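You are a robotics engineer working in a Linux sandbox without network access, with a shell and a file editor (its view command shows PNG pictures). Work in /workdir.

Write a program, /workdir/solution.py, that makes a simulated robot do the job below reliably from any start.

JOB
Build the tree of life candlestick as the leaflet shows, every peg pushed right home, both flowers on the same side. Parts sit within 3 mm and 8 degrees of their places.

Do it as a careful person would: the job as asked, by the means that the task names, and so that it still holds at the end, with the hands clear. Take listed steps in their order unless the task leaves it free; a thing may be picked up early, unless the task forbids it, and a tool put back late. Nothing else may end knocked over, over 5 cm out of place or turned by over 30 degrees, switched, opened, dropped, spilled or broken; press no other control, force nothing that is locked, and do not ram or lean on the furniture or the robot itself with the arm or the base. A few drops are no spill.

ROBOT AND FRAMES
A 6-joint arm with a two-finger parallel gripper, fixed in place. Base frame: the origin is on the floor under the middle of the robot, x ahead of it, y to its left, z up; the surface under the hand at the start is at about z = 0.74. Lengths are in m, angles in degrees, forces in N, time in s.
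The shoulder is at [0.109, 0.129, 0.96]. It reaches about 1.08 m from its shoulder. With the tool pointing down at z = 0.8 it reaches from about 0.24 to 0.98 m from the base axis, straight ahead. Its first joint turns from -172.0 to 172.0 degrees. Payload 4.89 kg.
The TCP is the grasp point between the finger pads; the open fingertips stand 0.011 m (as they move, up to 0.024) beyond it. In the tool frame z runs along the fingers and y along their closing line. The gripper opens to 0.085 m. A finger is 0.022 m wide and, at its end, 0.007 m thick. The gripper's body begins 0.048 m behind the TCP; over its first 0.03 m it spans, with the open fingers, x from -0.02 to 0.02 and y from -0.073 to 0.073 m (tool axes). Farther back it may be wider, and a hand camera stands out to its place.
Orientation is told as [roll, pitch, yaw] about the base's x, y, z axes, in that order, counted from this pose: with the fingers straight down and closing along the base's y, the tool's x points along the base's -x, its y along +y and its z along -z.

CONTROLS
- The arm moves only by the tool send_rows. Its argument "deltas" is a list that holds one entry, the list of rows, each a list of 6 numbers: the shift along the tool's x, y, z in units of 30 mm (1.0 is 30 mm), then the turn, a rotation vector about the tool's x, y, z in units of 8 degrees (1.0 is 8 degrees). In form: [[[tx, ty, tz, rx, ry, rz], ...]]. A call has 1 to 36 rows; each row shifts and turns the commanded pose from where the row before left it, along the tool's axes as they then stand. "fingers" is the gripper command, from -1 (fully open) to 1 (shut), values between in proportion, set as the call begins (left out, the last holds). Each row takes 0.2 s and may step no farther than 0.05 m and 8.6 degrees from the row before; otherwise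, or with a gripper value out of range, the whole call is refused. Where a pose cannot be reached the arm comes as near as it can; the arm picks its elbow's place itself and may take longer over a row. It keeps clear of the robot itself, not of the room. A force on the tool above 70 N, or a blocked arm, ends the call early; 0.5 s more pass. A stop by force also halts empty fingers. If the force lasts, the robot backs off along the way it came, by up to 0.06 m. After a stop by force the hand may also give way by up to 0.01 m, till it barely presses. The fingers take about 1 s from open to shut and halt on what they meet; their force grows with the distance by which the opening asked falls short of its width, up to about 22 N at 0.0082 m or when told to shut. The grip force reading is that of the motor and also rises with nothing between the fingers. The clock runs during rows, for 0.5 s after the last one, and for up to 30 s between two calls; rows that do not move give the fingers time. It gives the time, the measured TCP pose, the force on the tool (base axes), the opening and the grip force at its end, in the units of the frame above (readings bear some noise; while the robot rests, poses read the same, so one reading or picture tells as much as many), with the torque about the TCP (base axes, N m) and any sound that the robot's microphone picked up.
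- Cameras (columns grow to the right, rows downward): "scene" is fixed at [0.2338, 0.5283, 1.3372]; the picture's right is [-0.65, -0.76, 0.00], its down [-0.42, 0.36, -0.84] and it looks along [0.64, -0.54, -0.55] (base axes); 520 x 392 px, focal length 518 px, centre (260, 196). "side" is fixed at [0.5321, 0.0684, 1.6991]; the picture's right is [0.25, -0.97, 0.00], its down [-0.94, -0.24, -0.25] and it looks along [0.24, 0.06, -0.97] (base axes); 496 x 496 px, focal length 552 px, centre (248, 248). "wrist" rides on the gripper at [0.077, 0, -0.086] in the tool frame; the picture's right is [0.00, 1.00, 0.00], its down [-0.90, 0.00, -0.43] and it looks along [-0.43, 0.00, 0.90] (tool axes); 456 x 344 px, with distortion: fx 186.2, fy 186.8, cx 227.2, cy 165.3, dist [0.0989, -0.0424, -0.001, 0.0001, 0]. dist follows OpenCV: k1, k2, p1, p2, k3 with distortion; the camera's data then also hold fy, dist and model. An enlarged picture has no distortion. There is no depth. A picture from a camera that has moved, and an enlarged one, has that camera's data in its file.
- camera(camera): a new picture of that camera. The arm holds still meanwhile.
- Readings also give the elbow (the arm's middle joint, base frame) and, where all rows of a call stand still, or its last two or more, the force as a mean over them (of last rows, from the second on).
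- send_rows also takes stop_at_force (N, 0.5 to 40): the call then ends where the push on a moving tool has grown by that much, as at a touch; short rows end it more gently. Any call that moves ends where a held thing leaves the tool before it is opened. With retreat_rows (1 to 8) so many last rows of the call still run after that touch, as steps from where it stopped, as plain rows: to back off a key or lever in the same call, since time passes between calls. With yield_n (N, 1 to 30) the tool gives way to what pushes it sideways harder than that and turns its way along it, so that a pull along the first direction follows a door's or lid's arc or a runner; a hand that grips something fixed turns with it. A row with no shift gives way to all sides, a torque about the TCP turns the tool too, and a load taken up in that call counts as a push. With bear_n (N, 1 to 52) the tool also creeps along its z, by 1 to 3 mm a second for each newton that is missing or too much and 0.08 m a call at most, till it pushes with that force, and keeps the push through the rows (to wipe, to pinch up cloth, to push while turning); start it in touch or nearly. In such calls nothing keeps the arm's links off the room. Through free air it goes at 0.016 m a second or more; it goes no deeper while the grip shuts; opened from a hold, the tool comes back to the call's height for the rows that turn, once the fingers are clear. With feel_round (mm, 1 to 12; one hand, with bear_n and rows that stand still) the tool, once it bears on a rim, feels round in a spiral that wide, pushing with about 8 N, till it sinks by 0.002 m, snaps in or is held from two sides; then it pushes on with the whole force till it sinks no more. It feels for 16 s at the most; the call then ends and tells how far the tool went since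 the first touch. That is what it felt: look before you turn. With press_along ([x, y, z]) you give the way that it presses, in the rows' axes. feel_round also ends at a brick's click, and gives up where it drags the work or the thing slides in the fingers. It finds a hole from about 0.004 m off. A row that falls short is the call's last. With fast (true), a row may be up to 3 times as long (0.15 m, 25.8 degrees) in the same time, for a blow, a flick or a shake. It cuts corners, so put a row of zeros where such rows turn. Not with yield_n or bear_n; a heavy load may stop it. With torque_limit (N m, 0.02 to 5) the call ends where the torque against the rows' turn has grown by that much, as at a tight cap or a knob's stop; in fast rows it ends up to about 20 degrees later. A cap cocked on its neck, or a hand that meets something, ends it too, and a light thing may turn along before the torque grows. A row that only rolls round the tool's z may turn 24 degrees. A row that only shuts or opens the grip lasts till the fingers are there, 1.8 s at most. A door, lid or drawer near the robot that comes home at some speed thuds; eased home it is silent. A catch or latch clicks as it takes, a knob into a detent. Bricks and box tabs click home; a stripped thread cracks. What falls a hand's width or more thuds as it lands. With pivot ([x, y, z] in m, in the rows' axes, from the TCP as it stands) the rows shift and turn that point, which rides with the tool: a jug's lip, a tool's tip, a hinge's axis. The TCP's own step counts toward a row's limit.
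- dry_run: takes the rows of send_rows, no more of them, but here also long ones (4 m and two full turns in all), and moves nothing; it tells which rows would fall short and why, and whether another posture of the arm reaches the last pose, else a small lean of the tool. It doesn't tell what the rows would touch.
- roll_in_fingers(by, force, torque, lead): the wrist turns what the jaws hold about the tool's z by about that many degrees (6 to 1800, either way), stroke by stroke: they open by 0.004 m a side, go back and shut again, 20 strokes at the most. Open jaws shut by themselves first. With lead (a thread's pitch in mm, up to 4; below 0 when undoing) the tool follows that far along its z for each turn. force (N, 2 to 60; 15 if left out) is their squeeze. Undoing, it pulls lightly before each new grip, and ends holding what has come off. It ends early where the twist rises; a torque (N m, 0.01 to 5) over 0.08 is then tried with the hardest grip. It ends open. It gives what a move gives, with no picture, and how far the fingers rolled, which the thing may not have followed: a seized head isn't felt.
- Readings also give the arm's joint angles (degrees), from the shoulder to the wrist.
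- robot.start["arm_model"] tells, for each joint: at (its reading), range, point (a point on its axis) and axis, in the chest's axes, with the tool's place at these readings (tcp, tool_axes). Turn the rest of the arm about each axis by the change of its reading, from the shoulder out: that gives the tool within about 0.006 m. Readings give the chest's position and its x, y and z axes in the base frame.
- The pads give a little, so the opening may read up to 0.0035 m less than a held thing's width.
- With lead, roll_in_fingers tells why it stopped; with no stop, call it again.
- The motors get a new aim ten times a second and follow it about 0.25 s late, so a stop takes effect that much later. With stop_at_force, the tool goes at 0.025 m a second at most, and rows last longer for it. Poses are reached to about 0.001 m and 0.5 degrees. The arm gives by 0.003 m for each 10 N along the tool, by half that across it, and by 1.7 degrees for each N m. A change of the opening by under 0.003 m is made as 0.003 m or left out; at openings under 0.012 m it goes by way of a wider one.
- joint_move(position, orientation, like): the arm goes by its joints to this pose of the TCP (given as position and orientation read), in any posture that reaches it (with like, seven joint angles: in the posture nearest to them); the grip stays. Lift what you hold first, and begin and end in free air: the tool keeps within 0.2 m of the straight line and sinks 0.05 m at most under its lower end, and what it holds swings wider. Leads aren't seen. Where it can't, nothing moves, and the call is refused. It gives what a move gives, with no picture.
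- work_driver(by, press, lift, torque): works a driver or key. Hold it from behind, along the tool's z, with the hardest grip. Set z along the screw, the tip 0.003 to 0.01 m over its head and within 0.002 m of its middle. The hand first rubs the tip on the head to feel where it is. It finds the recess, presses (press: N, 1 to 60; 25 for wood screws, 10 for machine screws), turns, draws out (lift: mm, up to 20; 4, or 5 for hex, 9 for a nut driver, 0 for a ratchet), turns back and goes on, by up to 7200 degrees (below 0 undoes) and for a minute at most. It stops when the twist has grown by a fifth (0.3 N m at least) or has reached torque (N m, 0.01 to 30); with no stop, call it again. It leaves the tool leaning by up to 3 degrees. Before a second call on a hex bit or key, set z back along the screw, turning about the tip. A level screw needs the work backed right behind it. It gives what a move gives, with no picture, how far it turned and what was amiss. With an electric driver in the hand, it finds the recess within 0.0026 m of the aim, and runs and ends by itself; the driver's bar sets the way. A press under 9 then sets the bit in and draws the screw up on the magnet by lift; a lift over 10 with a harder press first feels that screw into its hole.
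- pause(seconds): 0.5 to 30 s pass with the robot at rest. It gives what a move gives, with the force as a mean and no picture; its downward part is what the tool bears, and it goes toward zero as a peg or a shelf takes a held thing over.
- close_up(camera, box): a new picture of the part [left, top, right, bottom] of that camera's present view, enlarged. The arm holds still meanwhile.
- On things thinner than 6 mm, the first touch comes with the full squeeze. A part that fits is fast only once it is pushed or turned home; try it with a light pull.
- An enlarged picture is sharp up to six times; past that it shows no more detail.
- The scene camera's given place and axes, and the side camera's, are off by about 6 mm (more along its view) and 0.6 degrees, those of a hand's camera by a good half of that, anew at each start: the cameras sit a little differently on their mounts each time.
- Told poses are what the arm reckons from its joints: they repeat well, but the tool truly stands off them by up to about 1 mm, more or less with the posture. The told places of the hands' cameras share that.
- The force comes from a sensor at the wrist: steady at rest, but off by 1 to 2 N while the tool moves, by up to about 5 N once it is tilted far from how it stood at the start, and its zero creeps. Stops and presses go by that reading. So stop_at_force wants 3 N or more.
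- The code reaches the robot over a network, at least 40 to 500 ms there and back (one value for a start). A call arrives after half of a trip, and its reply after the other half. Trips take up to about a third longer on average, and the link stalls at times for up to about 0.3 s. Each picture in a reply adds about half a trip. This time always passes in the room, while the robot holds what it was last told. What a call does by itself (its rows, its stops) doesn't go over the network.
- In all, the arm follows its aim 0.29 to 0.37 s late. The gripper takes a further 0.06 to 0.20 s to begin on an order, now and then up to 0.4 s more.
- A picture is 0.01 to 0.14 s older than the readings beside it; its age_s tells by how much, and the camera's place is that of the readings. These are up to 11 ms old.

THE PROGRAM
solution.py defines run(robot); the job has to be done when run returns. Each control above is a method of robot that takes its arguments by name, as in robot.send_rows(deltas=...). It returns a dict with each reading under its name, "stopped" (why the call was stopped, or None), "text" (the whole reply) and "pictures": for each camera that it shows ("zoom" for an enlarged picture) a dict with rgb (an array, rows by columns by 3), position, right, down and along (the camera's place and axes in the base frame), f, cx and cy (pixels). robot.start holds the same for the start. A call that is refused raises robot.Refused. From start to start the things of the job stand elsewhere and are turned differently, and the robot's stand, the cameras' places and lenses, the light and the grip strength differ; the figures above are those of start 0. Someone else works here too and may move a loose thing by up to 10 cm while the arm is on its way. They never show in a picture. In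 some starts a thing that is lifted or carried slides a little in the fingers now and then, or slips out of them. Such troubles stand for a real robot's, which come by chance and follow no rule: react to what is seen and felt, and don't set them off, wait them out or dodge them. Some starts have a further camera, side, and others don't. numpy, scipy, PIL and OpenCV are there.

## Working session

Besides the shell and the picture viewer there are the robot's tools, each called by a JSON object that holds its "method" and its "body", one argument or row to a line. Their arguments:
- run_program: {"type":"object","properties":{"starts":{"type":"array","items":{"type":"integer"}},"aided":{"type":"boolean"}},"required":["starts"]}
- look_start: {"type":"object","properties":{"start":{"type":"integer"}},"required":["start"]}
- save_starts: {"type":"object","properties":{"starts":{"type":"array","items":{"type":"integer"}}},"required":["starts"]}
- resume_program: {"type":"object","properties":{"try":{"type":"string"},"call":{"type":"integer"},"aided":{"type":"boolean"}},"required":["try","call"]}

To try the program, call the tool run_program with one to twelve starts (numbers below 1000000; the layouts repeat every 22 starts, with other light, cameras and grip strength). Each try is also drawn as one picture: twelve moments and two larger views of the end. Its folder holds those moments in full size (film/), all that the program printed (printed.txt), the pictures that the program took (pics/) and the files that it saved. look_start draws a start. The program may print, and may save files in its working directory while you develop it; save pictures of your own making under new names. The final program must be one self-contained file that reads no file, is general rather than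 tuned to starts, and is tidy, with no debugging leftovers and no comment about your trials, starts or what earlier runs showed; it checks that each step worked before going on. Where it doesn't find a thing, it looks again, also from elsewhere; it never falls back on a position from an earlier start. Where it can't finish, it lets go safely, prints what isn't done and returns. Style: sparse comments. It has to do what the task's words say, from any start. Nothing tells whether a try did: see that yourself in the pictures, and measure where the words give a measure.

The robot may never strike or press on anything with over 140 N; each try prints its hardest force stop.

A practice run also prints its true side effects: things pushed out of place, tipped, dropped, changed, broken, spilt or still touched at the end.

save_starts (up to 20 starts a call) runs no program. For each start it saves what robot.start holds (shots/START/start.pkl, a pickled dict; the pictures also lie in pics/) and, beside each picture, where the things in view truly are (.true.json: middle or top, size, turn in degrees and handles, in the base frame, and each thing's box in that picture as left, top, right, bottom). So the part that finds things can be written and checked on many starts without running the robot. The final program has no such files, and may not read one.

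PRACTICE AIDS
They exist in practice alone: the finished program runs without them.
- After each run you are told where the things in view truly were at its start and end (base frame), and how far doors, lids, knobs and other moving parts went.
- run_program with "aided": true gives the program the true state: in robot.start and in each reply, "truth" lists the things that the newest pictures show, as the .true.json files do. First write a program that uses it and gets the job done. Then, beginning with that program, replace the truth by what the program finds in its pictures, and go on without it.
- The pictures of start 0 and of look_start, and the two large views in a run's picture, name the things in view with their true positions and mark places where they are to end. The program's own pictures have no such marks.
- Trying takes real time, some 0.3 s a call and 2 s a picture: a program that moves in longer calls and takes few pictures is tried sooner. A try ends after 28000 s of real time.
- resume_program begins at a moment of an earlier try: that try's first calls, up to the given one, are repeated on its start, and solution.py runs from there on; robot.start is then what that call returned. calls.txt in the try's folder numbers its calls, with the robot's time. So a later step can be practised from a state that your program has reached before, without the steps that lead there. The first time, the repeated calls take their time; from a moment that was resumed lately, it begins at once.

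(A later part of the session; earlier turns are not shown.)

```bash
cd /workdir && cat src/d_fit.py
```

```text
# ---------------------------------------------------------------- colours

WOOD = np.float32([0.13, -0.23])


class Colours:
    """A picture's tints (log red and log blue over green, counted from white), and its small light patches."""
    white = np.zeros(2, np.float32)

    def __init__(self, rgb, scale):
        self.smooth = cv2.GaussianBlur(rgb.astype(np.float32), (0, 0), 0.8)
        blue = np.log(self.smooth[..., 2] + 6)
        around = cv2.morphologyEx(blue, cv2.MORPH_OPEN, np.ones((int(0.035 * scale) | 1,) * 2))
        self.light = np.clip((blue - around - 0.06) / 0.15, 0, 1)
        self.tint = tints(self.smooth) - self.white
        off = self.tint[::3, ::3].reshape(-1, 2) - WOOD
        off = off[np.linalg.norm(off, axis=1) < 0.05]
        if len(off) > 500:
            across = unit(WOOD[::-1] * np.float32([1, -1]))
            self.tint -= np.median(off @ across) * across
        self.known = {}

    def like(self, tint):
        """From 0 to 1, how near each pixel is to a range of tints."""
        if tint not in self.known:
            start, way = np.float32(tint[0]), np.float32(tint[1]) - np.float32(tint[0])
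            off = self.tint - start
            off -= np.clip(off @ way / (way @ way), 0, 1)[..., None] * way
            self.known[tint] = np.clip(2 - np.hypot(off[..., 0], off[..., 1]) / tint[2], 0, 1)
        return self.known[tint]


def tints(rgb):
    logs = np.log(rgb + 6)
    return logs[..., [0, 2]] - logs[..., 1:2]


def colours(view):
    if view.colours is None:
        view.colours = Colours(view.rgb, view.f[0] / (view.eye[2] - TABLE))
    return view.colours


# ---------------------------------------------------------------- fitting shapes to pictures

CIRCLE = ring(1.004, 0, n=24)[:, :2]
SWELL = 0.25 * MM  # by about this much, light and blur may make all of an outline seem wider or narrower


def hulls(pieces, T, view):
    """Each piece's outline in a view, as pixels and as points in the part's frame."""
    eye = apply(inv(T), view.eye)
    out = []
    for piece in pieces:
        points = piece[:, :3]
        if piece[0, 3] > 0:
            ray = unit(points - eye)
            u = unit(ray @ [[0, -0.8, 0.5], [0.8, 0, -0.33], [-0.5, 0.33, 0]])
            axes = np.stack([u, np.cross(ray, u)], 1) * piece[:, 3, None, None]
            points = (points[:, None] + CIRCLE @ axes).reshape(-1, 3)
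        pixels = view.project(apply(T, points))
        corners = cv2.convexHull(pixels.astype(np.float32), returnPoints=False)[:, 0]
        out.append((pixels[corners], points[corners]))
    return out


def paint(outlines, size):
    mask = np.zeros(size[::-1], np.uint8)
    for pixels, _ in outlines:
        cv2.fillConvexPoly(mask, (np.clip(pixels, -4e3, 4e3) * 16).round().astype(np.int32), 1, shift=4)
    return mask


def sample(image, pixels):
    flat = np.asarray(pixels, np.float32).reshape(-1, 2)
    rows = np.vstack([flat, np.zeros((1024 - len(flat) % 1024, 2), np.float32)]).reshape(-1, 1024, 2)
    out = cv2.remap(image, rows, None, cv2.INTER_LINEAR, borderMode=cv2.BORDER_REPLICATE)
    return out.reshape(-1, *image.shape[2:])[:len(flat)].reshape(pixels.shape[:-1] + image.shape[2:])


def hand_boxes(view):
    """The hand as boxes, for what it hides from its camera."""
    tip, half = fingertip(view.width), view.width / 2
    blocks = np.array([[(-0.012, half - 0.0005, tip - 0.04), (0.012, half + 0.013, tip + 0.001)],
                       [(-0.016, half, tip - 0.06), (0.016, half + 0.034, tip - 0.035)],
                       [(-0.021, half * 0.6, -0.09), (0.021, 0.075, tip - 0.048)],
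                       [(-0.02, -0.001, -0.12), (0.022, 0.04, -0.048)]])
    return [Box(view.tool @ pose(at=(low + high) / 2 * [1, s, 1]), (high - low) / 2) for low, high in blocks for s in (1, -1)]


def hidden(points, view, boxes):
    return np.any([box.hides(points, view.eye) for box in hand_boxes(view) + boxes], axis=0)


def silhouette(pieces, T, view, boxes, count=200):
    """Evenly spaced points of a part's visible outer outline, and their outward normals in the picture."""
    outlines = hulls(pieces, T, view)
    mask = paint(outlines, view.size)
    spacing = max(1.5, np.sqrt(cv2.countNonZero(mask)) * 6 / count)
    points, normals = [], []
    for pixels, corners in outlines:
        sides = np.roll(pixels, -1, 0) - pixels
        run = np.r_[0, np.cumsum(np.linalg.norm(sides, axis=1))]
        at = np.arange(spacing / 2, run[-1], max(spacing, run[-1] / 600))
        k = np.searchsorted(run, at) - 1
        share = ((at - run[k]) / (run[k + 1] - run[k]))[:, None]
        points.append(corners[k] * (1 - share) + np.roll(corners, -1, 0)[k] * share)
        normals.append(unit(sides[k, ::-1] * [1, -1]))
    points, normals = apply(T, np.vstack(points)), np.vstack(normals)
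    pixels = view.project(points)
    good = view.inside(pixels, 4)
    good &= (sample(mask, pixels + 1.7 * normals) == 0) & (sample(mask, pixels + 3.5 * normals) == 0)
    points, normals = points[good], normals[good]
    good = ~hidden(points, view, boxes)
    return points[good], normals[good]


def edges(view, kind, pixels, normals, reach):
    """For each outline point, how far along its normal the part's edge lies, and how plain that edge is."""
    step = max(0.7, reach / 12)
    half = int(np.ceil(reach / step)) + 3
    t = np.arange(-half, half + 1) * step
    at = pixels[:, None] + t[:, None] * normals[:, None]
    like, rgb = sample(colours(view).like(kind.tint), at), sample(colours(view).smooth, at)

    def window(values, first):
        return (values[:, first:first + 2 * half - 5] + values[:, first + 1:first + 2 * half - 4]) / 2

    jump = window(np.log(rgb + 6), 1) - window(np.log(rgb + 6), 4)
    contrast = np.linalg.norm(jump - 0.6 * jump.mean(2, keepdims=True), axis=2)
    if kind.pale:
        plain = (0.4 + 0.6 * window(like, 0)) * (1.3 - 0.5 * window(like, 5)) * np.tanh(contrast / 0.09)
    else:
        plain = window(like, 0) * (1 - window(like, 5) + 0.6 * np.tanh(contrast / 0.25))
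    best, rows = np.argmax(plain - 0.2 * (t[3:-3] / reach) ** 2, 1), np.arange(len(pixels))
    across = rgb[rows[:, None], best[:, None] + np.arange(7)]
    span = across[:, 0] - across[:, -1]
    share = np.einsum('nkc,nc->nk', across - across[:, -1:], span) / ((span ** 2).sum(1)[:, None] + 1e-6)
    return t[best + 3] + (np.clip(share, 0, 1).sum(1) - 3.5) * step, plain[rows, best]


def spread(shift, tilt, frame=np.eye(3)):
    """Stiffness of a belief, from its spreads along (mm) and about (degrees) a frame's axes."""
    out = np.zeros((6, 6))
    out[:3, :3] = frame @ np.diag(1 / (np.ones(3) * shift * MM) ** 2) @ frame.T
    out[3:, 3:] = frame @ np.diag(1 / np.radians(np.ones(3) * tilt) ** 2) @ frame.T
    return out


def fit(kind, start, views, stiffness, boxes=(), reaches=(3, 2, 1.3, 1, 0.8), belief=None):
    """Moves a part onto its outlines, past the boxes; gives its pose and the share of outline that is met."""
    T, belief = start.copy(), start if belief is None else belief
    met, blocking = 0.0, []
    stiffness = block_diag(stiffness, SWELL ** -2)
    for view in views:
        way = view.eye + np.linspace(0, 1, 30)[:, None] * (apply(T, kind.middle) - view.eye)
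        blocking.append([box for box in boxes if box.distance(way).min() < kind.radius + 0.015]
                        + ([] if view.load is None or view.load[0] is kind and view.holds(start)
                           else view.load[0].boxes(view.tool @ view.load[1])))
    for reach in reaches:
        centre = apply(T, kind.middle)
        slopes, misses, weights, hits = [], [], [], []
        for view, near in zip(views, blocking):
            points, normals = silhouette(kind.pieces, T, view, near)
            if len(points) < 8:
                continue
            pixels = view.project(points)
            slope = np.stack([((view.project(points + 1e-4 * e) - pixels) * normals).sum(1) for e in np.eye(3)], 1) / 1e-4
            scale = np.median(np.linalg.norm(slope, axis=1))
            offsets, plain = edges(view, kind, pixels, normals, max(reach * MM * scale, 1.5))
            noise = np.hypot(0.22 * MM, 0.35 / scale)
            slopes.append(np.c_[slope, np.cross(points - centre, slope), np.full(len(slope), scale)] / scale / noise)
            misses.append(offsets / scale / noise)
            weights.append(np.clip((plain - 0.2) / 0.4, 0, 1) * min(1, 30 / len(points)))
            hits.append((plain > 0.3) & (np.abs(offsets) < 0.6 * MM * scale + 0.5))
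        if not slopes:
            return T, 0.0
        slopes, misses, weights = np.vstack(slopes), np.concatenate(misses), np.concatenate(weights)
        met = np.concatenate(hits).mean()
        drift = np.r_[centre - apply(belief, kind.middle), rotvec(T[:3, :3] @ belief[:3, :3].T), 0]
        move = np.zeros(7)
        for soft in (2.5, 1.5, 1.2):
            w = weights / (1 + ((misses - slopes @ move) / (soft * reach)) ** 2) ** 2
            move = np.linalg.solve(slopes.T @ (slopes * w[:, None]) + stiffness, slopes.T @ (w * misses) - stiffness @ drift)
        T = pose(turn(move[3:6]), centre + move[:3]) @ pose(at=-centre) @ T
    return T, met


def edge_field(view):
    """At each pixel, the doubled direction of the edge there; its length is near 1 on a plain edge's ridge."""
    logs = np.log(cv2.GaussianBlur(view.rgb.astype(np.float32), (0, 0), 1.1) + 15)
    gx, gy = cv2.Sobel(logs, -1, 1, 0), cv2.Sobel(logs, -1, 0, 1)
    field = np.dstack([(gx * gx - gy * gy).sum(2), (2 * gx * gy).sum(2)])
    return field / (cv2.dilate(np.linalg.norm(field, axis=2), np.ones((5, 5))) + 0.03)[..., None]


def slide_between(kind, held, before, now, boxes):
    """How a held part has moved between the pads from one view to the next, by the edges on it."""
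    T, field = before.tool @ held, edge_field(before)
    on_part = cv2.dilate(paint(hulls(kind.pieces, T, before), before.size), np.ones((3, 3)))
    pixels = np.argwhere((np.linalg.norm(field, axis=2) > 0.6) & (on_part > 0))[:, ::-1]
    inner = apply(T, kind.inner)
    nearest = np.linalg.norm(pixels[:, None] - before.project(inner), axis=2).argmin(1)
    points = before.eye + before.rays(pixels) * np.linalg.norm(inner - before.eye, axis=1)[nearest, None]
    local = apply(inv(before.tool), points)
    edge = sample(field, pixels)
    good = (np.abs(local[:, 1]) < now.width / 2 - MM) & (edge[:, 0] < 0.3) & now.inside(now.project(apply(now.tool, local)), 3)
    good &= ~hidden(points, before, boxes) & ~hidden(apply(now.tool, local), now, boxes)
    some = np.random.default_rng(0).permutation(np.flatnonzero(good))[:200]
    if len(some) < 20:
        return np.eye(4)
    local, edge, field = local[some], edge[some], edge_field(now)
    pads = EZ * (fingertip(now.width) - 0.01)
    sight = unit(pads - MOUNT[:3, 3])

    def motion(across, along, degrees):
        return pose(turn(EY, degrees), pads + MM * (across * np.cross(EY, sight) + along * sight)) @ pose(at=-pads)

    def agreement(move, steps):
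        at = now.project(apply(now.tool @ motion(*move), local))
        slopes = np.array([now.project(apply(now.tool @ motion(*(move + e)), local)) - at for e in np.eye(3)], np.float32)
        seen = np.concatenate([np.einsum('mnc,nc->m', sample(field, at + np.tensordot(chunk, slopes, 1)), edge)
                               for chunk in np.array_split(steps.astype(np.float32), len(steps) // 2000 + 1)])
        return seen / len(edge) - 0.003 * (((move + steps) / [2.5, 2.5, 4]) ** 2).sum(1)

    move = np.zeros(3)
    still = agreement(move, move[None])[0]
    for reach, counts in (((7, 6, 12), (57, 13, 25)), ((0.4, 1.5, 1.5), (9, 13, 13))):
        steps = lattice(*[np.linspace(-r, r, n) for r, n in zip(reach, counts)]).reshape(-1, 3)
        scores = agreement(move, steps)
        move = move + steps[scores.argmax()]
    print(f'[{len(some)} {still:.2f} {scores.max():.2f}]', move.round(1), end=' ')  #DEV
    return motion(*move) if scores.max() > 1.1 * still + 0.05 else np.eye(4)


# ---------------------------------------------------------------- the foot's dots

DOTS = ring(44.4, 13.35, n=12)[:, :3] * MM


def white_dots(view):
    """The pixels of the light dots that lie within blue."""
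    shade = colours(view)
    blue = cv2.morphologyEx((shade.like(FOOT.tint) > 0.5).astype(np.uint8), cv2.MORPH_CLOSE, np.ones((3, 3)))
    count, labels, stats, _ = cv2.connectedComponentsWithStats(1 - blue)
    found = []
    for k in range(1, count):
        if 8 < stats[k, 4] < 1500:
            spot = cv2.dilate((labels == k).astype(np.uint8), np.ones((5, 5))) > 0
            red = shade.smooth[..., 0][spot]
            low, high = np.percentile(red, [10, 80])
            if high > 2 * low + 10:
                weight = np.clip((red - low) / (high - low), 0, 1)
                found.append(np.argwhere(spot)[:, ::-1].T @ weight / weight.sum())
    return np.array(found).reshape(-1, 2)


def match_dots(view, foot, within):
    """Pixels of the dots that are seen near their places, with the numbers of those dots."""
    pixels = white_dots(view)
    if not len(pixels):
        return pixels, np.zeros(0, int)
    places = apply(foot, DOTS)
    apart = np.linalg.norm(view.on_level(pixels, places[0, 2])[:, None] - places, axis=2)
    numbers = apart.argmin(1)
    facing = unit(apply(foot, DOTS * [1, 1, 0])[numbers] - foot[:3, 3]) * 0.48 + 0.88 * EZ
    good = (apart.min(1) < within) & ((unit(view.eye - places[numbers]) * facing).sum(1) > 0.35)
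    return pixels[good], numbers[good]


def foot_in(view, near, boxes):
    """The pose of the bare foot: its outline gives the place, dots and hole the yaw."""
    T, met = fit(FOOT, near, [view], spread((30, 30, 4), 0.02), boxes, (15, 10, 6, 3, 1.5, 1))
    around = view.on_level(white_dots(view), T[2, 3] + DOTS[0, 2]) - T[:3, 3]
    around = around[np.abs(np.hypot(around[:, 0], around[:, 1]) - DOTS[0, 0]) < 2.5 * MM]
    if met < 0.6 or len(around) < 6:
        return None
    phase = np.degrees(np.angle(np.exp(12j * np.arctan2(around[:, 1], around[:, 0])).sum())) / 12
    grid = np.array(list(itertools.product(np.linspace(-12, 12, 25), np.linspace(-12, 12, 25), [30]))) * MM
    hole = (np.abs(grid[:, 0]) < 0.0104) & (np.abs(grid[:, 1]) < 0.0074)
    options = [upright(*T[:3, 3], phase + 30 * k) for k in range(6)]
    blue = colours(view).smooth[..., 2]
    return min(options, key=lambda F: np.corrcoef(sample(blue, view.project(apply(F, grid))), hole)[0, 1])


def mount_from_dots(sights, foot):
    """The camera's true seat on the hand and the foot's pose, from (view, pixels, numbers)."""
    def unpack(x):
        return pose(turn(x[3:6] * 0.01), x[:3] * MM), upright(*(foot[:3, 3] + x[6:9] * MM), yaw_of(foot) + x[9])

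    def misses(x):
        error, F = unpack(x)
        out = []
        for view, pixels, numbers in sights:
            view.camera = view.told @ error
            out.append((view.project(apply(F, DOTS[numbers])) - pixels).ravel() / view.f[0] * 0.25 / MM)
        return np.r_[np.concatenate(out) / 0.4, x[:3] / 5, x[3:6], x[8]]

    result = least_squares(misses, np.zeros(10), loss='soft_l1')
    return (*unpack(result.x), np.sqrt(np.mean(misses(result.x)[:-7] ** 2)) * 0.4)
```

```bash
cd /workdir && cat src/b_arm.py src/c_shape.py
```

```text
# ---------------------------------------------------------------- pictures

class View:
    """A wrist picture with the camera's and the tool's pose, the opening and what was held."""

    def __init__(self, data, mount_error=np.eye(4), width=0.085, load=None):
        self.rgb = np.ascontiguousarray(data['rgb'][..., :3])
        u, _, v = np.linalg.svd(np.c_[data['right'], data['down'], data['along']])
        self.told = pose(u @ v, data['position'])
        self.tool, self.camera = self.told @ inv(MOUNT), self.told @ mount_error
        self.width, self.load = width, load
        self.colours = self.clear = None
        self.f = np.array([data['f'], data.get('fy', data['f'])])
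        self.centre = np.array([data['cx'], data['cy']]) - 0.5
        self.dist = np.array(data.get('dist', np.zeros(5)), float)
        self.size = np.array(self.rgb.shape[1::-1])

    @property
    def eye(self):
        return self.camera[:3, 3]

    def holds(self, T):
        return self.load is not None and gap(self.tool @ self.load[1], T)[0] < 0.02

    def project(self, points):
        local = (np.asarray(points) - self.eye) @ self.camera[:3, :3]
        xy = local[..., :2] / np.maximum(local[..., 2:], 1e-3)
        if self.dist.any():
            k1, k2, p1, p2 = self.dist[:4]
            x, y = xy[..., :1], xy[..., 1:]
            r2 = np.minimum(x * x + y * y, 2.6)
            xy = xy * (1 + k1 * r2 + k2 * r2 * r2) + 2 * xy * (p1 * y + p2 * x) + r2 * [p2, p1]
        return xy * self.f + self.centre

    def rays(self, pixels):
        pixels = np.asarray(pixels, float).reshape(-1, 2)
        xy = (pixels - self.centre) / self.f
        if self.dist.any():
            xy = cv2.undistortPoints(xy[:, None], np.eye(3), self.dist)[:, 0]
        return unit(np.c_[xy, np.ones(len(xy))] @ self.camera[:3, :3].T)

    def on_level(self, pixels, z):
        rays = self.rays(pixels)
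        return self.eye + rays * ((z - self.eye[2]) / np.minimum(rays[:, 2], -1e-3))[:, None]

    def inside(self, pixels, border=0):
        return np.all((pixels >= border) & (pixels <= self.size - 1 - border), axis=-1)


# ---------------------------------------------------------------- the robot

class Arm:
    """Moves the tool, keeps track of its commanded pose, and takes pictures."""

    def __init__(self, robot):
        self.robot, self.last = robot, robot.start
        self.mount_error = np.eye(4)
        self.lens = robot.start['pictures']['wrist']
        self.aim = View(self.lens, self.mount_error).tool
        self.bias = self.aim[:3, 3] - self.last['position']
        self.opening, self.load = 0.085, None

    @property
    def at(self):
        rot = Rotation.from_euler('xyz', self.last['orientation'], degrees=True).as_matrix()
        return pose(rot @ DOWN, self.last['position'] + self.bias)

    @property
    def width(self):
        return self.last['grip_width']

    @property
    def force(self):
        return np.array(self.last.get('mean force', self.last['wrist_force']), float)

    def follow(self, poses, rest=0, **options):
        """Sends one row for each pose; tells whether all of them ran."""
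        poses = list(poses) + [poses[-1] if len(poses) else self.aim] * rest
        for first in range(0, len(poses), 36):
            rows = []
            for T in poses[first:first + 36]:
                step = inv(self.aim) @ T
                rows.append(np.r_[step[:3, 3] / 0.03, np.degrees(rotvec(step[:3, :3])) / 8].round(5).tolist())
                self.aim = T
            self.last = self.robot.send_rows(deltas=[rows], **options)
            stopped = self.last['stopped'] or 'out of reach' in self.last['text']
            if stopped:
                self.aim = self.at
                say(self, 'STOP')  #DEV
            self.check_hold()
            if stopped:
                return False
        return True

    def check_hold(self):
        if self.load is not None and (self.width < max(self.opening - 0.006, 0.003) or 'left the tool' in self.last['text']):
            name, self.load = self.load[0].name, None
            self.fingers(self.opening + 0.012)
            raise Trouble(f'the {name} has slipped out')

    def line(self, T, step=0.02, rest=0, **options):
        length, degrees = gap(self.aim, T)
        return self.follow(between(self.aim, T, int(max(length / step, degrees / 6)) + 1), rest, **options)

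    def travel(self, legs, step=0.04):
        """Runs along a planned way, thinned out to rows and slower at its ends."""
        rows, last, goal = [], self.aim, legs[-1][-1]
        start = last
        for leg in legs:
            for T, after in zip(leg, list(leg[1:]) + [None]):
                pace = min(step, 0.016 + 0.5 * min(gap(T, start)[0], gap(T, goal)[0]))
                length, degrees = gap(last, T if after is None else after)
                if (after is None and (length > 1e-5 or degrees > 1e-2)) or length > pace or degrees > 8:
                    length, degrees = gap(last, T)
                    rows += list(between(last, T, int(max(length / 0.048, degrees / 8.4)) + 1))
                    last = T
        return self.follow(rows, rest=1)

    def fingers(self, width, rest=1):
        self.opening = min(width, 0.085)
        self.follow([], rest=rest, fingers=float(np.clip(1 - 2 * width / 0.085, -1, 1)))

    def _seen(self, data):
        view = View(data, self.mount_error, self.width, self.load)
        self.bias = view.tool[:3, 3] - self.last['position']
        return view

    def _zoom(self, low, high):
        box = np.r_[low, high].round().astype(int).tolist()
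        return self.robot.close_up(camera='wrist', box=box)['pictures']['zoom']

    def picture(self):
        return self._seen(self.robot.camera(camera='wrist')['pictures']['wrist'])

    def close_up(self, points, border=0.15):
        """An enlarged picture that holds the points."""
        lens = View(self.lens, self.mount_error)
        lens.camera = self.at @ MOUNT @ self.mount_error
        pixels = lens.project(points)
        low, high = pixels.min(0), pixels.max(0)
        half = lens.size / 2 * np.clip(((high - low) * (1 + 2 * border) / lens.size).max(), 1 / 6, 1)
        middle = np.clip((low + high) / 2, half, lens.size - half)
        return self._seen(self._zoom(middle - half, middle + half))

    def panorama(self):
        """One large picture, joined from enlarged ones."""
        size = np.array(self.lens['rgb'].shape[1::-1])
        corners = [size * [x, y] for y in (0, 0.33) for x in (0, 0.32, 0.64)]
        tiles = [self._zoom(corner, corner + 0.36 * size) for corner in corners]
        f = tiles[1]['f']
        lows = np.array([-np.array([t['cx'], t['cy']]) * f / t['f'] for t in tiles])
        highs = lows + [np.array(t['rgb'].shape[1::-1]) * f / t['f'] for t in tiles]
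        origin, span = lows.min(0), tuple((highs.max(0) - lows.min(0)).astype(int))
        total = np.zeros((span[1], span[0], 4), np.float32)
        for tile, low in zip(tiles, lows):
            k = f / tile['f']
            warp = np.c_[k * np.eye(2), low - origin + (k - 1) / 2]
            layers = np.dstack([tile['rgb'][..., :3], np.ones(tile['rgb'].shape[:2])]).astype(np.float32)
            total += cv2.warpAffine(layers, warp, span)
        rgb = (total[..., :3] / np.maximum(total[..., 3:], 1e-3)).round().astype(np.uint8)
        return self._seen(dict(tiles[1], rgb=rgb, cx=-origin[0], cy=-origin[1]))


def looking_at(point, yaw, lean, distance, off_axis=8.0):
    """The tool pose whose camera sees a point just clear of the fingers."""
    rot = turn(EZ, yaw) @ turn(EY, -lean) @ DOWN
    return pose(rot, point - rot @ (MOUNT[:3, 3] + distance * turn(EY, off_axis) @ MOUNT[:3, 2]))


# ---------------------------------------------------------------- the parts
# A shape is a list of convex pieces, each the hull of balls (x, y, z, radius), written in mm.
# A part's origin is the middle of its underside; z runs up its peg, x along its wide side.

def ring(radius, z, x=0.0, n=32):
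    a = np.arange(n) * 2 * np.pi / n
    return np.c_[x + radius * np.cos(a), radius * np.sin(a), z + 0 * a, 0 * a]


def lathe(profile, x=0.0):
    return np.vstack([ring(r, z, x) for r, z in profile])


def post(radius, low, high, edge):
    return lathe([(radius - edge, low), (radius - 0.3 * edge, low + 0.3 * edge), (radius, low + edge),
                  (radius, high - edge), (radius - 0.3 * edge, high - 0.3 * edge), (radius - edge, high)])


def brick(a, b, low, high, edge=0.0):
    corners = itertools.product((edge - a, a - edge), (edge - b, b - edge), (low + edge, high - edge))
    return np.array([(*c, edge) for c in corners])


def egg(centre, radii):
    rim = np.array([(np.cos(a) * np.cos(b), np.sin(a) * np.cos(b), np.sin(b))
                    for a in np.arange(12) * np.pi / 6 for b in np.arange(-2, 3) * np.pi / 4])
    rim = np.unique((rim * (np.array(radii) - min(radii))).round(3), axis=0)
    return np.c_[rim + centre, np.full(len(rim), min(radii))]


def rod(*balls):
    return np.array(balls, float)


def bough_half(s):
    return [post(11.9, -8.6, 8.6, 5.6)[:, [0, 2, 1, 3]] + [s * 36, 0, 13.9, 0],
            rod((s * 12, 0, 11.9, 6.9), (s * 36, 0, 12.3, 6.9)), rod((s * 36, 0, 12.3, 6.9), (s * 54.6, 0, 15.6, 7)),
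            rod((s * 54.6, 0, 15.6, 7), (s * 66.7, 0, 22.9, 6.7)),
            lathe([(6.1, 19.3), (10.8, 25.8), (10.95, 42.3), (10.6, 43.15), (9.8, 43.5)], s * 65.85)]


class Kind:
    """What is known of a sort of part.

    bulk: boxes round it, as (x, half length, half width, low, high, rounding)
    tint: the two ends of its colours and their scatter
    fold: how often it looks the same in a turn about z, 0 if it is round
    rests: how it can lie, as turns about x and y
    grips: (x, z, closing line, width, cost)
    """

    def __init__(self, name, pieces, bulk, tint, fold, rests, grips=()):
        self.name, self.tint, self.fold, self.grips = name, tint, fold, grips
        self.pieces = [p * MM for p in pieces]
        self.bulk = np.array(bulk, float) * MM
        self.rests = [turn(EX, a) @ turn(EY, b) for a, b in rests]
        self.middle = EZ * self.bulk[:, 4].max() / 2
        self.corners = np.vstack([brick(a, b, low, high)[:, :3] + x * EX for x, a, b, low, high, _ in self.bulk])
        self.radius = np.linalg.norm(self.corners - self.middle, axis=1).max()
        self.pale = tint[2] < 0.05
        self.turns = np.array([upright(0, 0, 0, yaw) for yaw in np.arange(0, 360, 360 / (fold or 24))])
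        dice, inner = np.random.default_rng(0), []
        for piece in self.pieces:
            centre = piece[:, :3].mean(0)
            size = (np.ptp(piece[:, :3], axis=0) + 2 * piece[0, 3]).prod() ** 0.5
            a, b = piece[dice.integers(len(piece), size=(2, int(size * 3e4) + 1))]
            points = a[:, :3] + dice.beta(0.4, 0.4, (len(a), 1)) * (b - a)[:, :3]
            points += a[:, 3:] * unit(dice.normal(size=points.shape))
            inner.append(points + 1.2 * MM * unit(centre - points))
        self.inner = dice.permutation(np.vstack(inner))[:120]

    def boxes(self, T):
        return [Box(T @ pose(at=(x, 0, (low + high) / 2)), (a, b, (high - low) / 2), rounding)
                for x, a, b, low, high, rounding in self.bulk]

    def balls(self, T):
        out = []
        for x, a, b, low, high, _ in self.bulk:
            r = min(a, b, (high - low) / 2)
            spans = [np.linspace(u + r, v - r, int((v - u - 2 * r) / r + 1.9))
                     for u, v in ((x - a, x + a), (-b, b), (low, high))]
            out += [(*apply(T, c), r) for c in itertools.product(*spans)]
        return np.array(out)

    def lowest(self, T):
        points = np.vstack(self.pieces)
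        return (apply(T, points[:, :3])[:, 2] - points[:, 3]).min()

    def lying(self, rot, x, y, level):
        """The pose in which it rests on a level with its middle over x, y."""
        at = [x, y, 0] - rot @ self.middle
        return pose(rot, (at[0], at[1], level - self.lowest(pose(rot))))


HOOP = ring(32.1, 0, n=24)[:, [0, 2, 1, 3]] + [0, 0, 52.65, 6.05]
FOOT = Kind('foot', [lathe([(53, 0), (54, 1), (54, 6.8), (52.5, 8.3), (29, 21)]), lathe([(29, 21), (20.6, 30)])],
            [(0, 54, 54, 0, 14, 54), (0, 42, 42, 0, 21, 42), (0, 29, 29, 0, 30, 29)],
            ((-0.4, 0.48), (-1.0, 1.0), 0.19), 0, [(0, 0)])
TRUNK = Kind('trunk', [brick(10, 6.8, 0, 20, 1.4), brick(14.9, 9.95, 16.8, 76.5, 4), brick(5.85, 5.85, 70, 122.7, 1.6)],
             [(0, 10, 7, 0, 16, 0), (0, 15, 10, 16, 76, 0), (0, 6, 6, 76, 123, 0)],
             ((0.47, -0.28), (0.7, -0.65), 0.1), 2, [(0, 0), (90, 0), (0, 90)],
             [(0, 67, EY, 20, 0), (0, 67, EX, 30, 0.5), (0, 100, EY, 12, 4), (0, 100, EX, 12, 4)])
BOUGH = Kind('bough', [brick(15.8, 10.9, 0, 25.6, 3)] + bough_half(1) + bough_half(-1),
             [(0, 16, 11, 0, 25, 0), (0, 62, 8.5, 2, 25, 0), (66, 11, 11, 14, 44, 11), (-66, 11, 11, 14, 44, 11)],
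             ((-0.42, -0.42), (-0.9, -1.0), 0.2), 2, [(0, 0), (90, 0), (145, 0), (180, 0)],
             [(0, 14, EY, 22, 0), (36, 14, EY, 16, 6), (66, 36, EY, 22, 12), (66, 36, EX, 22, 12)])
WREATH = Kind('wreath', [brick(11.9, 10.9, 0, 25, 2.5), post(8.7, 79.2, 94.15, 1.45)]
              + [HOOP[[k - 1, k]] for k in range(24)],
              [(0, 12, 11, 0, 25, 0), (0, 38, 6, 35, 70, 0), (0, 30, 6, 20, 85, 0), (0, 8.5, 8.5, 79, 95, 8.5)],
              ((0.24, -0.85), (0.4, -2.4), 0.17), 2, [(0, 0), (90, 0)],
              [(0, 52.65, EX, 76, 0), (0, 87, EX, 17, 5), (0, 12, EY, 22, 6), (0, 10, EX, 24, 6)])
FLOWER = Kind('flower', [post(3.75, 0, 20, 1.3), rod((0, 0, 23.3, 4.3))]
              + [egg(c[:3], (4.9, 4.9, 5.4)) for c in ring(8.1, 21.85, n=6)],
              [(0, 4, 4, 0, 16, 4), (0, 13, 13, 16, 28, 13)],
              ((0.64, 0.26), (1.2, 0.55), 0.13), 6, [(0, 0), (180, 0), (64, 0), (0, 64), (90, 0), (0, 90)],
              [(0, 22, EY, 26, 0), (0, 22, EX, 26, 0), (0, 6, EY, 7.5, 6)])
SOCKET = Kind('socket', [post(5.05, 0, 12, 0.9),
                         lathe([(8.7, 9.2), (12.4, 13.6), (12.8, 14.5), (12.8, 24.4), (12.1, 26), (10.4, 26.8)])],
              [(0, 5, 5, 0, 10, 5), (0, 13, 13, 10, 27, 13)],
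              ((0.9, -0.1), (2.2, -0.12), 0.17), 0, [(0, 0), (180, 0), (0, 90), (0, 55)],
              [(0, 19.5, EY, 26, 0)])
CANDLE = Kind('candle', [lathe([(6, 0), (6.45, 0.5), (6.45, 55), (1.9, 60.9)])], [(0, 6.5, 6.5, 0, 62, 6.5)],
              ((0.01, -0.1), (0.11, -0.27), 0.017), 0, [(0, 0), (0, 90)],
              [(0, 36, EY, 13, 0), (0, 47, EY, 13, 1)])
BIRD = Kind('bird', [post(4.1, 0, 10, 0.6), post(6.95, 8.4, 14.4, 1.2), egg((-0.1, 0, 19.25), (13.1, 7.25, 9.55)),
                     rod((-9.9, 0, 30.3, 5.9)), rod((-7.9, 0, 21.25, 5.45), (-9.9, 0, 28.3, 4.45)),
                     rod((6.5, 0, 19.4, 4.25), (18.4, 0, 29.75, 2.6))],
            [(0, 4, 4, 0, 8, 4), (0, 14, 8, 8, 28, 4), (2, 19, 6, 22, 36, 0)],
            ((-0.02, 0.04), (0.03, -0.05), 0.045), 1, [(0, 0), (80, 0), (-80, 0), (105, 0), (-105, 0)],
            [(0, 20, EY, 16, 0), (2.5, 28, EX, 39, 5)])
```

```bash
cd /workdir && cat src/h_table.py src/g_steps.py src/f_plan.py
```

```text
# ---------------------------------------------------------------- what is on the table

# Tool places, yaws and leans for looking over the table; the second set is for looking again.
SURVEYS = [[((0.57, 0.27, 1.16), -22, 5), ((0.60, -0.04, 1.16), 8, 3), ((0.76, -0.19, 1.13), 18, 6), ((0.85, 0.08, 1.11), -12, 4)],
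           [((0.50, 0.10, 1.14), 25, 4), ((0.66, 0.30, 1.14), -45, 4), ((0.84, -0.06, 1.12), -15, 4), ((0.66, -0.26, 1.12), 40, 4)]]
DOT_VIEWS = [(0, 0, (0, 0, 0)), (0, 0, (0, -0.13, 0)), (20, 30, (0, 0, 0)), (90, 0, (-0.02, 0, 0)),
             (-90, 20, (0, 0, 0)), (-150, 0, (-0.05, 0, 0))]


class Part:
    def __init__(self, kind, T):
        self.kind, self.T = kind, T

    @property
    def middle(self):
        return apply(self.T, self.kind.middle)

    @property
    def corners(self):
        return apply(self.T, self.kind.corners)


class Table:
    """What is known of the things on the table, and the moves and looks among them."""

    def __init__(self, robot):
        self.arm = Arm(robot)
        self.leaflet, self.drilled, self.pegged, self.clutter = None, None, None, []
        self.loose, self.tree = [], {}
        self.overview, self.surveys = [], 0

    def boxes(self, *skip):
        out = self.clutter + ([] if self.leaflet is None else leaflet_boxes(self.leaflet))
        for T, width in ((self.drilled, 0.1), (self.pegged, 0.11)):
            if T is not None:
                height = (T[2, 3] - TABLE) / 2
                out.append(Box(shifted(T, -height * EZ), (0.096, width / 2 + 0.001, height)))
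        parts = self.loose + list(self.tree.values())
        return out + [box for part in parts if part not in skip for box in part.kind.boxes(part.T)]

    def balls(self):
        hand = hand_balls(self.arm.opening)
        return hand if self.arm.load is None else np.vstack([hand, self.arm.load[0].balls(self.arm.load[1])])

    def way_to(self, T):
        for margin in (0.035, 0.015):
            legs = find_path(self.arm.aim, T, self.balls(), self.boxes(), margin)
            if legs is not None:
                return legs
        return None

    def go(self, T):
        legs = self.way_to(T)
        if legs is None:
            raise Trouble('there is no free way')
        if not self.arm.travel(legs, 0.04 if self.arm.load is None else 0.025):
            raise Trouble('the arm was stopped on its way')

    def views_of(self, parts, distance, leans, count=2, margin=0.008):
        """Enlarged pictures of the parts from different sides."""
        targets = [(apply(part.T, part.kind.inner[:30]), self.boxes(part)) for part in parts]
        corners = np.vstack([part.corners + margin * way for part in parts for way in (EX, -EX, EY, -EY, EZ)])
        views = []
        for T in viewpoints(targets, distance, leans, self.arm.aim, self.balls(), self.boxes(), count + 2):
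            if len(views) < count and self.way_to(T) is not None:
                self.go(T)
                views.append(self.arm.close_up(corners, 0.06))
        if not views:
            raise Trouble('there is no place to look from')
        return views

    def look_over(self):
        views = []
        for at, yaw, lean in SURVEYS[self.surveys % 2]:
            self.go(pose(turn(EZ, yaw) @ turn(EY, -lean) @ DOWN, at))
            views.append(self.arm.panorama())
            keep(views[-1], 'pan')  #DEV
        self.surveys += 1
        self.overview = views
        if self.leaflet is None:
            balance_white(views)
            self.leaflet = find_leaflet(views)
        if self.leaflet is None:
            raise Trouble('the leaflet is not found')

    def calibrate(self):
        """Finds the foot, and from its dots how the camera sits on the hand."""
        places = candidates(FOOT, self.overview, self.leaflet)
        if not len(places):
            raise Trouble('the foot is not found')
        foot, first, sights = upright(*places[0]), None, []
        anything = [Box(pose(at=(0.7, 0, TABLE)), (0.6, 0.6, 0.125))]
        for yaw, lean, off in DOT_VIEWS:
            T = looking_at(foot[:3, 3] + off, yaw, lean, 0.27)
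            legs = find_path(self.arm.aim, T, self.balls(), self.boxes() + anything)
            if legs is None or not self.arm.travel(legs):
                continue
            view = self.arm.close_up(apply(foot, FOOT.corners), 0.05)
            keep(view, 'dots')  #DEV
            seen = foot_in(view, foot, [])
            if seen is not None:
                if first is None:
                    first = foot = seen
                seen = seen @ upright(0, 0, 0, 30 * round((yaw_of(first) - yaw_of(seen)) / 30))
                sights.append((view, *match_dots(view, seen, 0.003)))
        if len(sights) < 4:
            raise Trouble('the dots on the foot are not seen')
        error, foot, miss = mount_from_dots(sights, upright(*foot[:2, 3], TABLE, yaw_of(foot)))
        print('cal', error[:3, 3] * 1e3, np.degrees(rotvec(error[:3, :3])), show(foot), miss, [len(x[1]) for x in sights])  #DEV
        if miss > 0.45:
            raise Trouble('the foot has moved while it was measured')
        self.arm.mount_error = error
        for view in self.overview:
            view.camera = view.told @ error
        self.leaflet = find_leaflet(self.overview)
        self.tree['foot'] = Part(FOOT, self.facing_us(foot))

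    def facing_us(self, foot):
        """Of the foot's two poses, the one whose flower side, -y, is the easier to reach."""
        away = unit((foot[:3, 3] - SHOULDER) * [1, 1, 0]) + 0.4 * self.leaflet[:3, 1]
        return foot if foot[:3, 1] @ away > 0 else foot @ upright(0, 0, 0, 180)

    def seats(self, foot):
        """Where the built parts belong for a pose of the foot."""
        poses = {'foot': foot}
        for step in STEPS:
            if step.name in self.tree:
                poses[step.name] = poses[step.parent] @ step.seat
        return poses

    def fit_foot(self, views, places):
        """Finds the foot where it was or at other places, and its yaw from its dots and what stands on it."""
        foot = self.tree['foot']
        for near in [foot.T[:3, 3], *places]:
            T, met = fit(FOOT, pose(foot.T[:3, :3], near), views, spread((30, 30, 0.5), 0.02),
                         self.boxes(*self.tree.values()), (15, 10, 6, 3, 1.5, 1, 0.8))
            if met > 0.45:
                break
        else:
            raise Trouble('the foot is not where it was')
        T = foot_yaw(upright(*T[:3, 3], yaw_of(T)), views)
        if len(self.tree) > 1:
            def colour_met(F):
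                return sum(likeness(views, apply(seat, self.tree[name].kind.inner), self.tree[name].kind.tint)[0].mean()
                           for name, seat in self.seats(F).items() if name != 'foot') - gap(F, foot.T)[1] / 1500
            print('  foot', f'{met:.2f}', np.array([colour_met(T @ upright(0, 0, 0, 30 * k)) for k in range(12)]).round(2))  #DEV
            T = max((T @ upright(0, 0, 0, 30 * k) for k in range(12)), key=colour_met)
        elif gap(T, foot.T)[0] > 0.003:
            foot.T = T
            T = foot_in(self.views_of([foot], 0.27, (0,), 1)[0], T, [])
            if T is None:
                del self.tree['foot']
                raise Trouble('the hole in the foot is not seen')
            T = self.facing_us(T)
        for name, seat in self.seats(T).items():
            self.tree[name].T = seat

    def fit_tree(self, views, places=()):
        """Fits the built parts to the views from the foot up; gives the names of those that are not home."""
        self.fit_foot(views, places)
        astray = []
        note = []  #DEV
        for step in STEPS:
            if step.name not in self.tree:
                continue
            part, parent = self.tree[step.name], self.tree[step.parent]
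            seat = parent.T @ step.seat
            stiffness = spread(2.5, (3, 3, 3 if step.kind.fold == 2 else 12), seat[:3, :3])
            fits = [fit(step.kind, seat @ upright(0, 0, 0, yaw), views, stiffness, self.boxes(part), (5, 3.5, 2, 1.3, 1, 0.8))
                    for yaw in {FLOWER: (0, 20, 40), BOUGH: (0, 5, -5)}.get(step.kind, (0,))]
            T, met = max(fits, key=lambda result: result[1])
            part.T = T if met > 0.4 else seat
            off, askew = misfit(step, parent.T, T)
            note.append(f'{step.name} {met:.2f} {((apply(inv(seat), part.middle) - step.kind.middle) * 1e3).round(1)} {askew:.1f} yaw {yaw_of(inv(seat) @ T):.1f}')  #DEV
            if met < 0.4 or off > 0.0026 or askew > 7.5 or step.parent in astray:
                astray.append(step.name)
        print('  check', show(self.tree['foot'].T), '\n     '.join([''] + note))  #DEV
        return astray

    def look_at_tree(self, distance=0.27, leans=(22, 40)):
        views = self.views_of(list(self.tree.values()), distance, leans)
        astray = self.fit_tree(views)
        for v in views: keep(v, 'tree', tree={k: p.T for k, p in self.tree.items()})  #DEV
        return astray

    def left_to_do(self):
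        return [step for step in STEPS if step.name not in self.tree]

    def survey(self):
        """Looks over the whole table and finds all things anew."""
        self.look_over()
        views = self.overview
        if 'foot' not in self.tree:
            self.calibrate()
        else:
            self.fit_tree(views, candidates(FOOT, views, self.leaflet)[:2])
        self.clutter = find_clutter(views, self.leaflet)
        drilled = find_drilled_block(views)
        self.drilled = self.drilled if drilled is None else drilled
        before, self.loose = self.loose, []
        for kind in (BOUGH, WREATH, TRUNK, SOCKET, FLOWER, CANDLE, BIRD):
            built = [part for part in self.tree.values() if part.kind is kind]
            count = sum(step.kind is kind for step in STEPS) - len(built) - (self.arm.load is not None and self.arm.load[0] is kind)
            expected = [part.T for part in before if part.kind is kind]
            expected += [self.tree[step.parent].T @ step.seat for step in self.left_to_do()[:1] if step.kind is kind]
            if kind is CANDLE and self.drilled is not None:
                expected += [self.drilled @ pose(at=hole - 0.009 * EZ) for hole in CANDLE_HOLES]
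            if count:
                found = find(kind, count, views, self.leaflet, self.boxes(), expected, [part.middle for part in built])
                self.loose += [Part(kind, T) for T in found]
            if kind is WREATH:
                self.place_pegged_block(before)
        print('survey', [f'{p.kind.name} {show(p.T)}' for p in self.loose])  #DEV

    def place_pegged_block(self, before):
        """The pegged block lies under the bough and the wreath as long as they stand on it."""
        def standing(parts, kind):
            return [part.T for part in parts if part.kind is kind and part.T[2, 2] > 0.99 and abs(part.T[2, 3] - PEGGED_TOP) < 0.004]

        bough, wreath, earlier = standing(self.loose, BOUGH), standing(self.loose, WREATH), standing(before, WREATH)
        if bough and wreath:
            T = upright(*bough[0][:2, 3], PEGGED_TOP, yaw_of(bough[0]) + 180 * (apply(inv(bough[0]), wreath[0][:3, 3])[1] > 0))
            self.pegged = T @ pose(at=(0.004, -0.028, 0))
        elif wreath and earlier and self.pegged is not None and gap(wreath[0], earlier[0])[0] > 0.005:
            now = min(wreath[0] @ WREATH.turns, key=lambda T: gap(T, earlier[0])[1])
            self.pegged = now @ inv(earlier[0]) @ self.pegged


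# ---------------------------------------------------------------- the leaflet's steps

class Step:
    """A part and its seat in its parent: how deep it goes in, how hard it is pushed, how the hand best leans."""

    def __init__(self, name, kind, parent, at, depth, push, lean):
        self.name, self.kind, self.parent = name, kind, parent
        self.depth, self.push, self.lean = depth * MM, push, lean
        self.seat = pose(np.c_[EX, EZ, -EY] if kind is FLOWER else np.eye(3), np.array(at) * MM)


STEPS = [Step('trunk', TRUNK, 'foot', (0, 0, 12.2), 17, 4, 15),
         Step('bough', BOUGH, 'trunk', (0, 0, 76.8), 46, 4, 0),
         Step('left flower', FLOWER, 'bough', (-36, 7, 13.9), 15.6, 0, 40),
         Step('right flower', FLOWER, 'bough', (36, 7, 13.9), 15.6, 0, 40),
         Step('wreath', WREATH, 'trunk', (0, 0, 102.8), 20, 4, 10),
         Step('left socket', SOCKET, 'bough', (-65.85, 0, 33), 10.5, 1.2, 25),
         Step('right socket', SOCKET, 'bough', (65.85, 0, 33), 10.5, 1.2, 25),
         Step('left candle', CANDLE, 'left socket', (0, 0, 16.6), 10.2, 1.2, 20),
         Step('right candle', CANDLE, 'right socket', (0, 0, 16.6), 10.2, 1.2, 20),
         Step('bird', BIRD, 'wreath', (0, 0, 86), 8, 3, 20)]


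def foot_yaw(foot, views):
    """The foot's pose with its yaw set to its dots, by the least turn."""
    around = np.vstack([view.on_level(match_dots(view, foot, 0.013)[0], foot[2, 3] + DOTS[0, 2]) for view in views])
    around = apply(inv(foot), around)
    around = around[np.abs(np.hypot(around[:, 0], around[:, 1]) - DOTS[0, 0]) < 2.5 * MM]
    if len(around) < 6:
        return foot
    return foot @ upright(0, 0, 0, np.degrees(np.angle(np.exp(12j * np.arctan2(around[:, 1], around[:, 0])).sum())) / 12)


def misfit(step, parent, T):
    """How far (m) and how askew (degrees) a part is from its seat."""
    seat = parent @ step.seat
    askew = angle(T[:3, 2], seat[:3, 2])
    if step.kind.fold in (1, 2):
        askew = min(gap(T @ twist, seat)[1] for twist in step.kind.turns)
    return np.linalg.norm(apply(T, step.kind.middle) - apply(seat, step.kind.middle)), askew


# ---------------------------------------------------------------- choosing grasps and views

# Where on the pads a part is taken: mm from the tip, mm off their middle, and the cost of that.
PADS = [(10, 0, 0), (6, 0, 0.6), (16, 0, 0.4), (4, 0, 1.6), (6, 5, 1.0), (6, -5, 1.0), (4, 7, 2.5), (4, -7, 2.5)]
APPROACH, LIFT = 0.07, 0.06


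class Grasp:
    """A way to hold a part: the tool's pose in the part's frame, and the width between the pads."""

    def __init__(self, tool, width, cost):
        self.tool, self.width, self.cost = tool, width, cost

    def opening(self, spare):
        return min(self.width + spare, 0.085)


def grasps(kind, best_lean):
    """All grasps of a kind; they cost least where the camera sees the peg best."""
    found = []
    for (x, z, line, width, cost), lean, (depth, off, extra) in itertools.product(kind.grips, range(-170, 181, 10), PADS):
        for y in (line, -line) if x or kind.fold == 1 else (line,):
            rot = np.c_[np.cross(EZ, y), y, -EZ] @ turn(EY, -lean)
            at = np.array([x, 0, z]) * MM - rot @ [off * MM, 0, fingertip(width * MM) - depth * MM]
            found.append(Grasp(pose(rot, at), width * MM, cost + extra + min(abs(lean - best_lean) / 15, 4)))
    return found


def strain(tools):
    """The cost of tool poses that lean far or come near the joints' limits."""
    slack = joints_for(tools)[1]
    tilt = np.degrees(np.arccos(np.clip(-tools[:, 2, 2], -1, 1)))
    return np.where((slack > 2) & (tilt < 100), (tilt / 55) ** 2 + np.clip(22 - slack, 0, None) / 7, np.inf)


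def moved(tools, by):
    out = tools.copy()
    out[:, :3, 3] += by
    return out


def best_pose(tools, width, opening, rise, boxes):
    """Of tool poses at which to take or leave a part, the one with the most room: its cost and number."""
    ways = [moved(tools, -back * tools[:, :3, 2]) for back in (0, 0.02, 0.045, APPROACH)] + [moved(tools, rise)]
    cost = np.max([strain(way) for way in (ways[0], ways[3], ways[4])], 0)
    usable = np.isfinite(cost)
    if not usable.any():
        return np.inf, 0
    room = np.minimum(clearance(np.concatenate([way[usable] for way in ways]), hand_balls(opening), boxes, 0.03)
                      .reshape(len(ways), -1).min(0), clearance(tools[usable], hand_balls(width), boxes, 0.03))
    cost[usable] += np.where(room > 0.7 * MM, 9 * MM / (np.abs(room) + MM), np.inf)
    return cost.min(), cost.argmin()


def suits(kind, grasp, opening):
    """Whether the hand passes the part itself, and then touches it with the pads alone."""
    shut, boxes = hand_balls(grasp.width), kind.boxes(inv(grasp.tool))
    balls = [shut + np.where(shut[:, 3:] > 0.004, 0.002, -0.0022) * [0, 0, 0, 1]]
    balls += [hand_balls(opening) - [0, 0, back, 0] for back in (0, 0.012, 0.025, 0.04)]
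    balls = np.vstack(balls)
    return min((box.distance(balls[:, :3]) - balls[:, 3]).min() for box in boxes) > 0.001


def plan_grasp(kind, T, goals, rise, best_lean, boxes):
    """The best way to take a part to one of the goals: (cost, grasp, the part's pose for it, opening), or None."""
    if not kind.fold and abs(T[2, 2]) < 0.95:
        T = T @ upright(0, 0, 0, np.degrees(np.arctan2(T[2, 1], T[2, 0])))
    takes, options = T @ kind.turns, []
    for grasp in grasps(kind, best_lean):
        options.append((grasp.cost + strain(takes @ grasp.tool).min() + strain(goals @ grasp.tool).min(), grasp))
    best = np.inf,
    for bound, grasp in sorted(options, key=lambda o: o[0]):
        if bound + 0.6 >= best[0]:
            break
        leave = None
        for spare, extra in ((0.018, 0), (0.009, 1)):
            opening = grasp.opening(spare)
            take, number = best_pose(takes @ grasp.tool, grasp.width, opening, LIFT * EZ, boxes)
            if grasp.cost + take + extra < best[0] and suits(kind, grasp, opening):
                if leave is None:
                    leave = best_pose(goals @ grasp.tool, grasp.width, grasp.opening(0.008), rise, boxes)[0]
                if grasp.cost + take + extra + leave < best[0]:
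                    best = grasp.cost + take + extra + leave, grasp, takes[number], opening
    return best if len(best) > 1 else None


def viewpoints(targets, distance, leans, start, balls, boxes, count):
    """Free tool poses from which the camera sees the targets (points, and boxes that may hide them) from different sides."""
    points = np.vstack([points for points, _ in targets])
    middle = (points.min(0) + points.max(0)) / 2
    options = np.array([looking_at(middle, yaw, lean, distance * far)
                        for yaw in range(-160, 161, 20) for lean in leans for far in (1, 1.35)])
    options = options[(joints_for(options)[1] > 6) & (clearance(options, balls, boxes) > 0.025)]
    eyes = options[:, :3, 3] + options[:, :3, :3] @ MOUNT[:3, 3]
    cost = np.linalg.norm(eyes - middle, axis=1) / distance
    for points, blockers in targets:
        covered = np.zeros(len(eyes) * len(points), bool)
        for box in blockers:
            covered |= box.hides(np.tile(points, (len(eyes), 1)), np.repeat(eyes, len(points), 0))
        cost += 4 / len(targets) ** 0.5 * covered.reshape(len(eyes), len(points)).mean(1)
    chosen = []
    while len(chosen) < count and np.isfinite(cost).any():
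        k = np.argmin(cost + [gap(start, T)[0] + gap(start, T)[1] / 250 for T in options])
        start = options[k]
        chosen.append(start)
        apart = np.array([angle(eye - middle, eyes[k] - middle) for eye in eyes])
        cost += np.where(apart < 10, np.inf, np.clip(38 - apart, 0, None) / 6)
    return chosen
```

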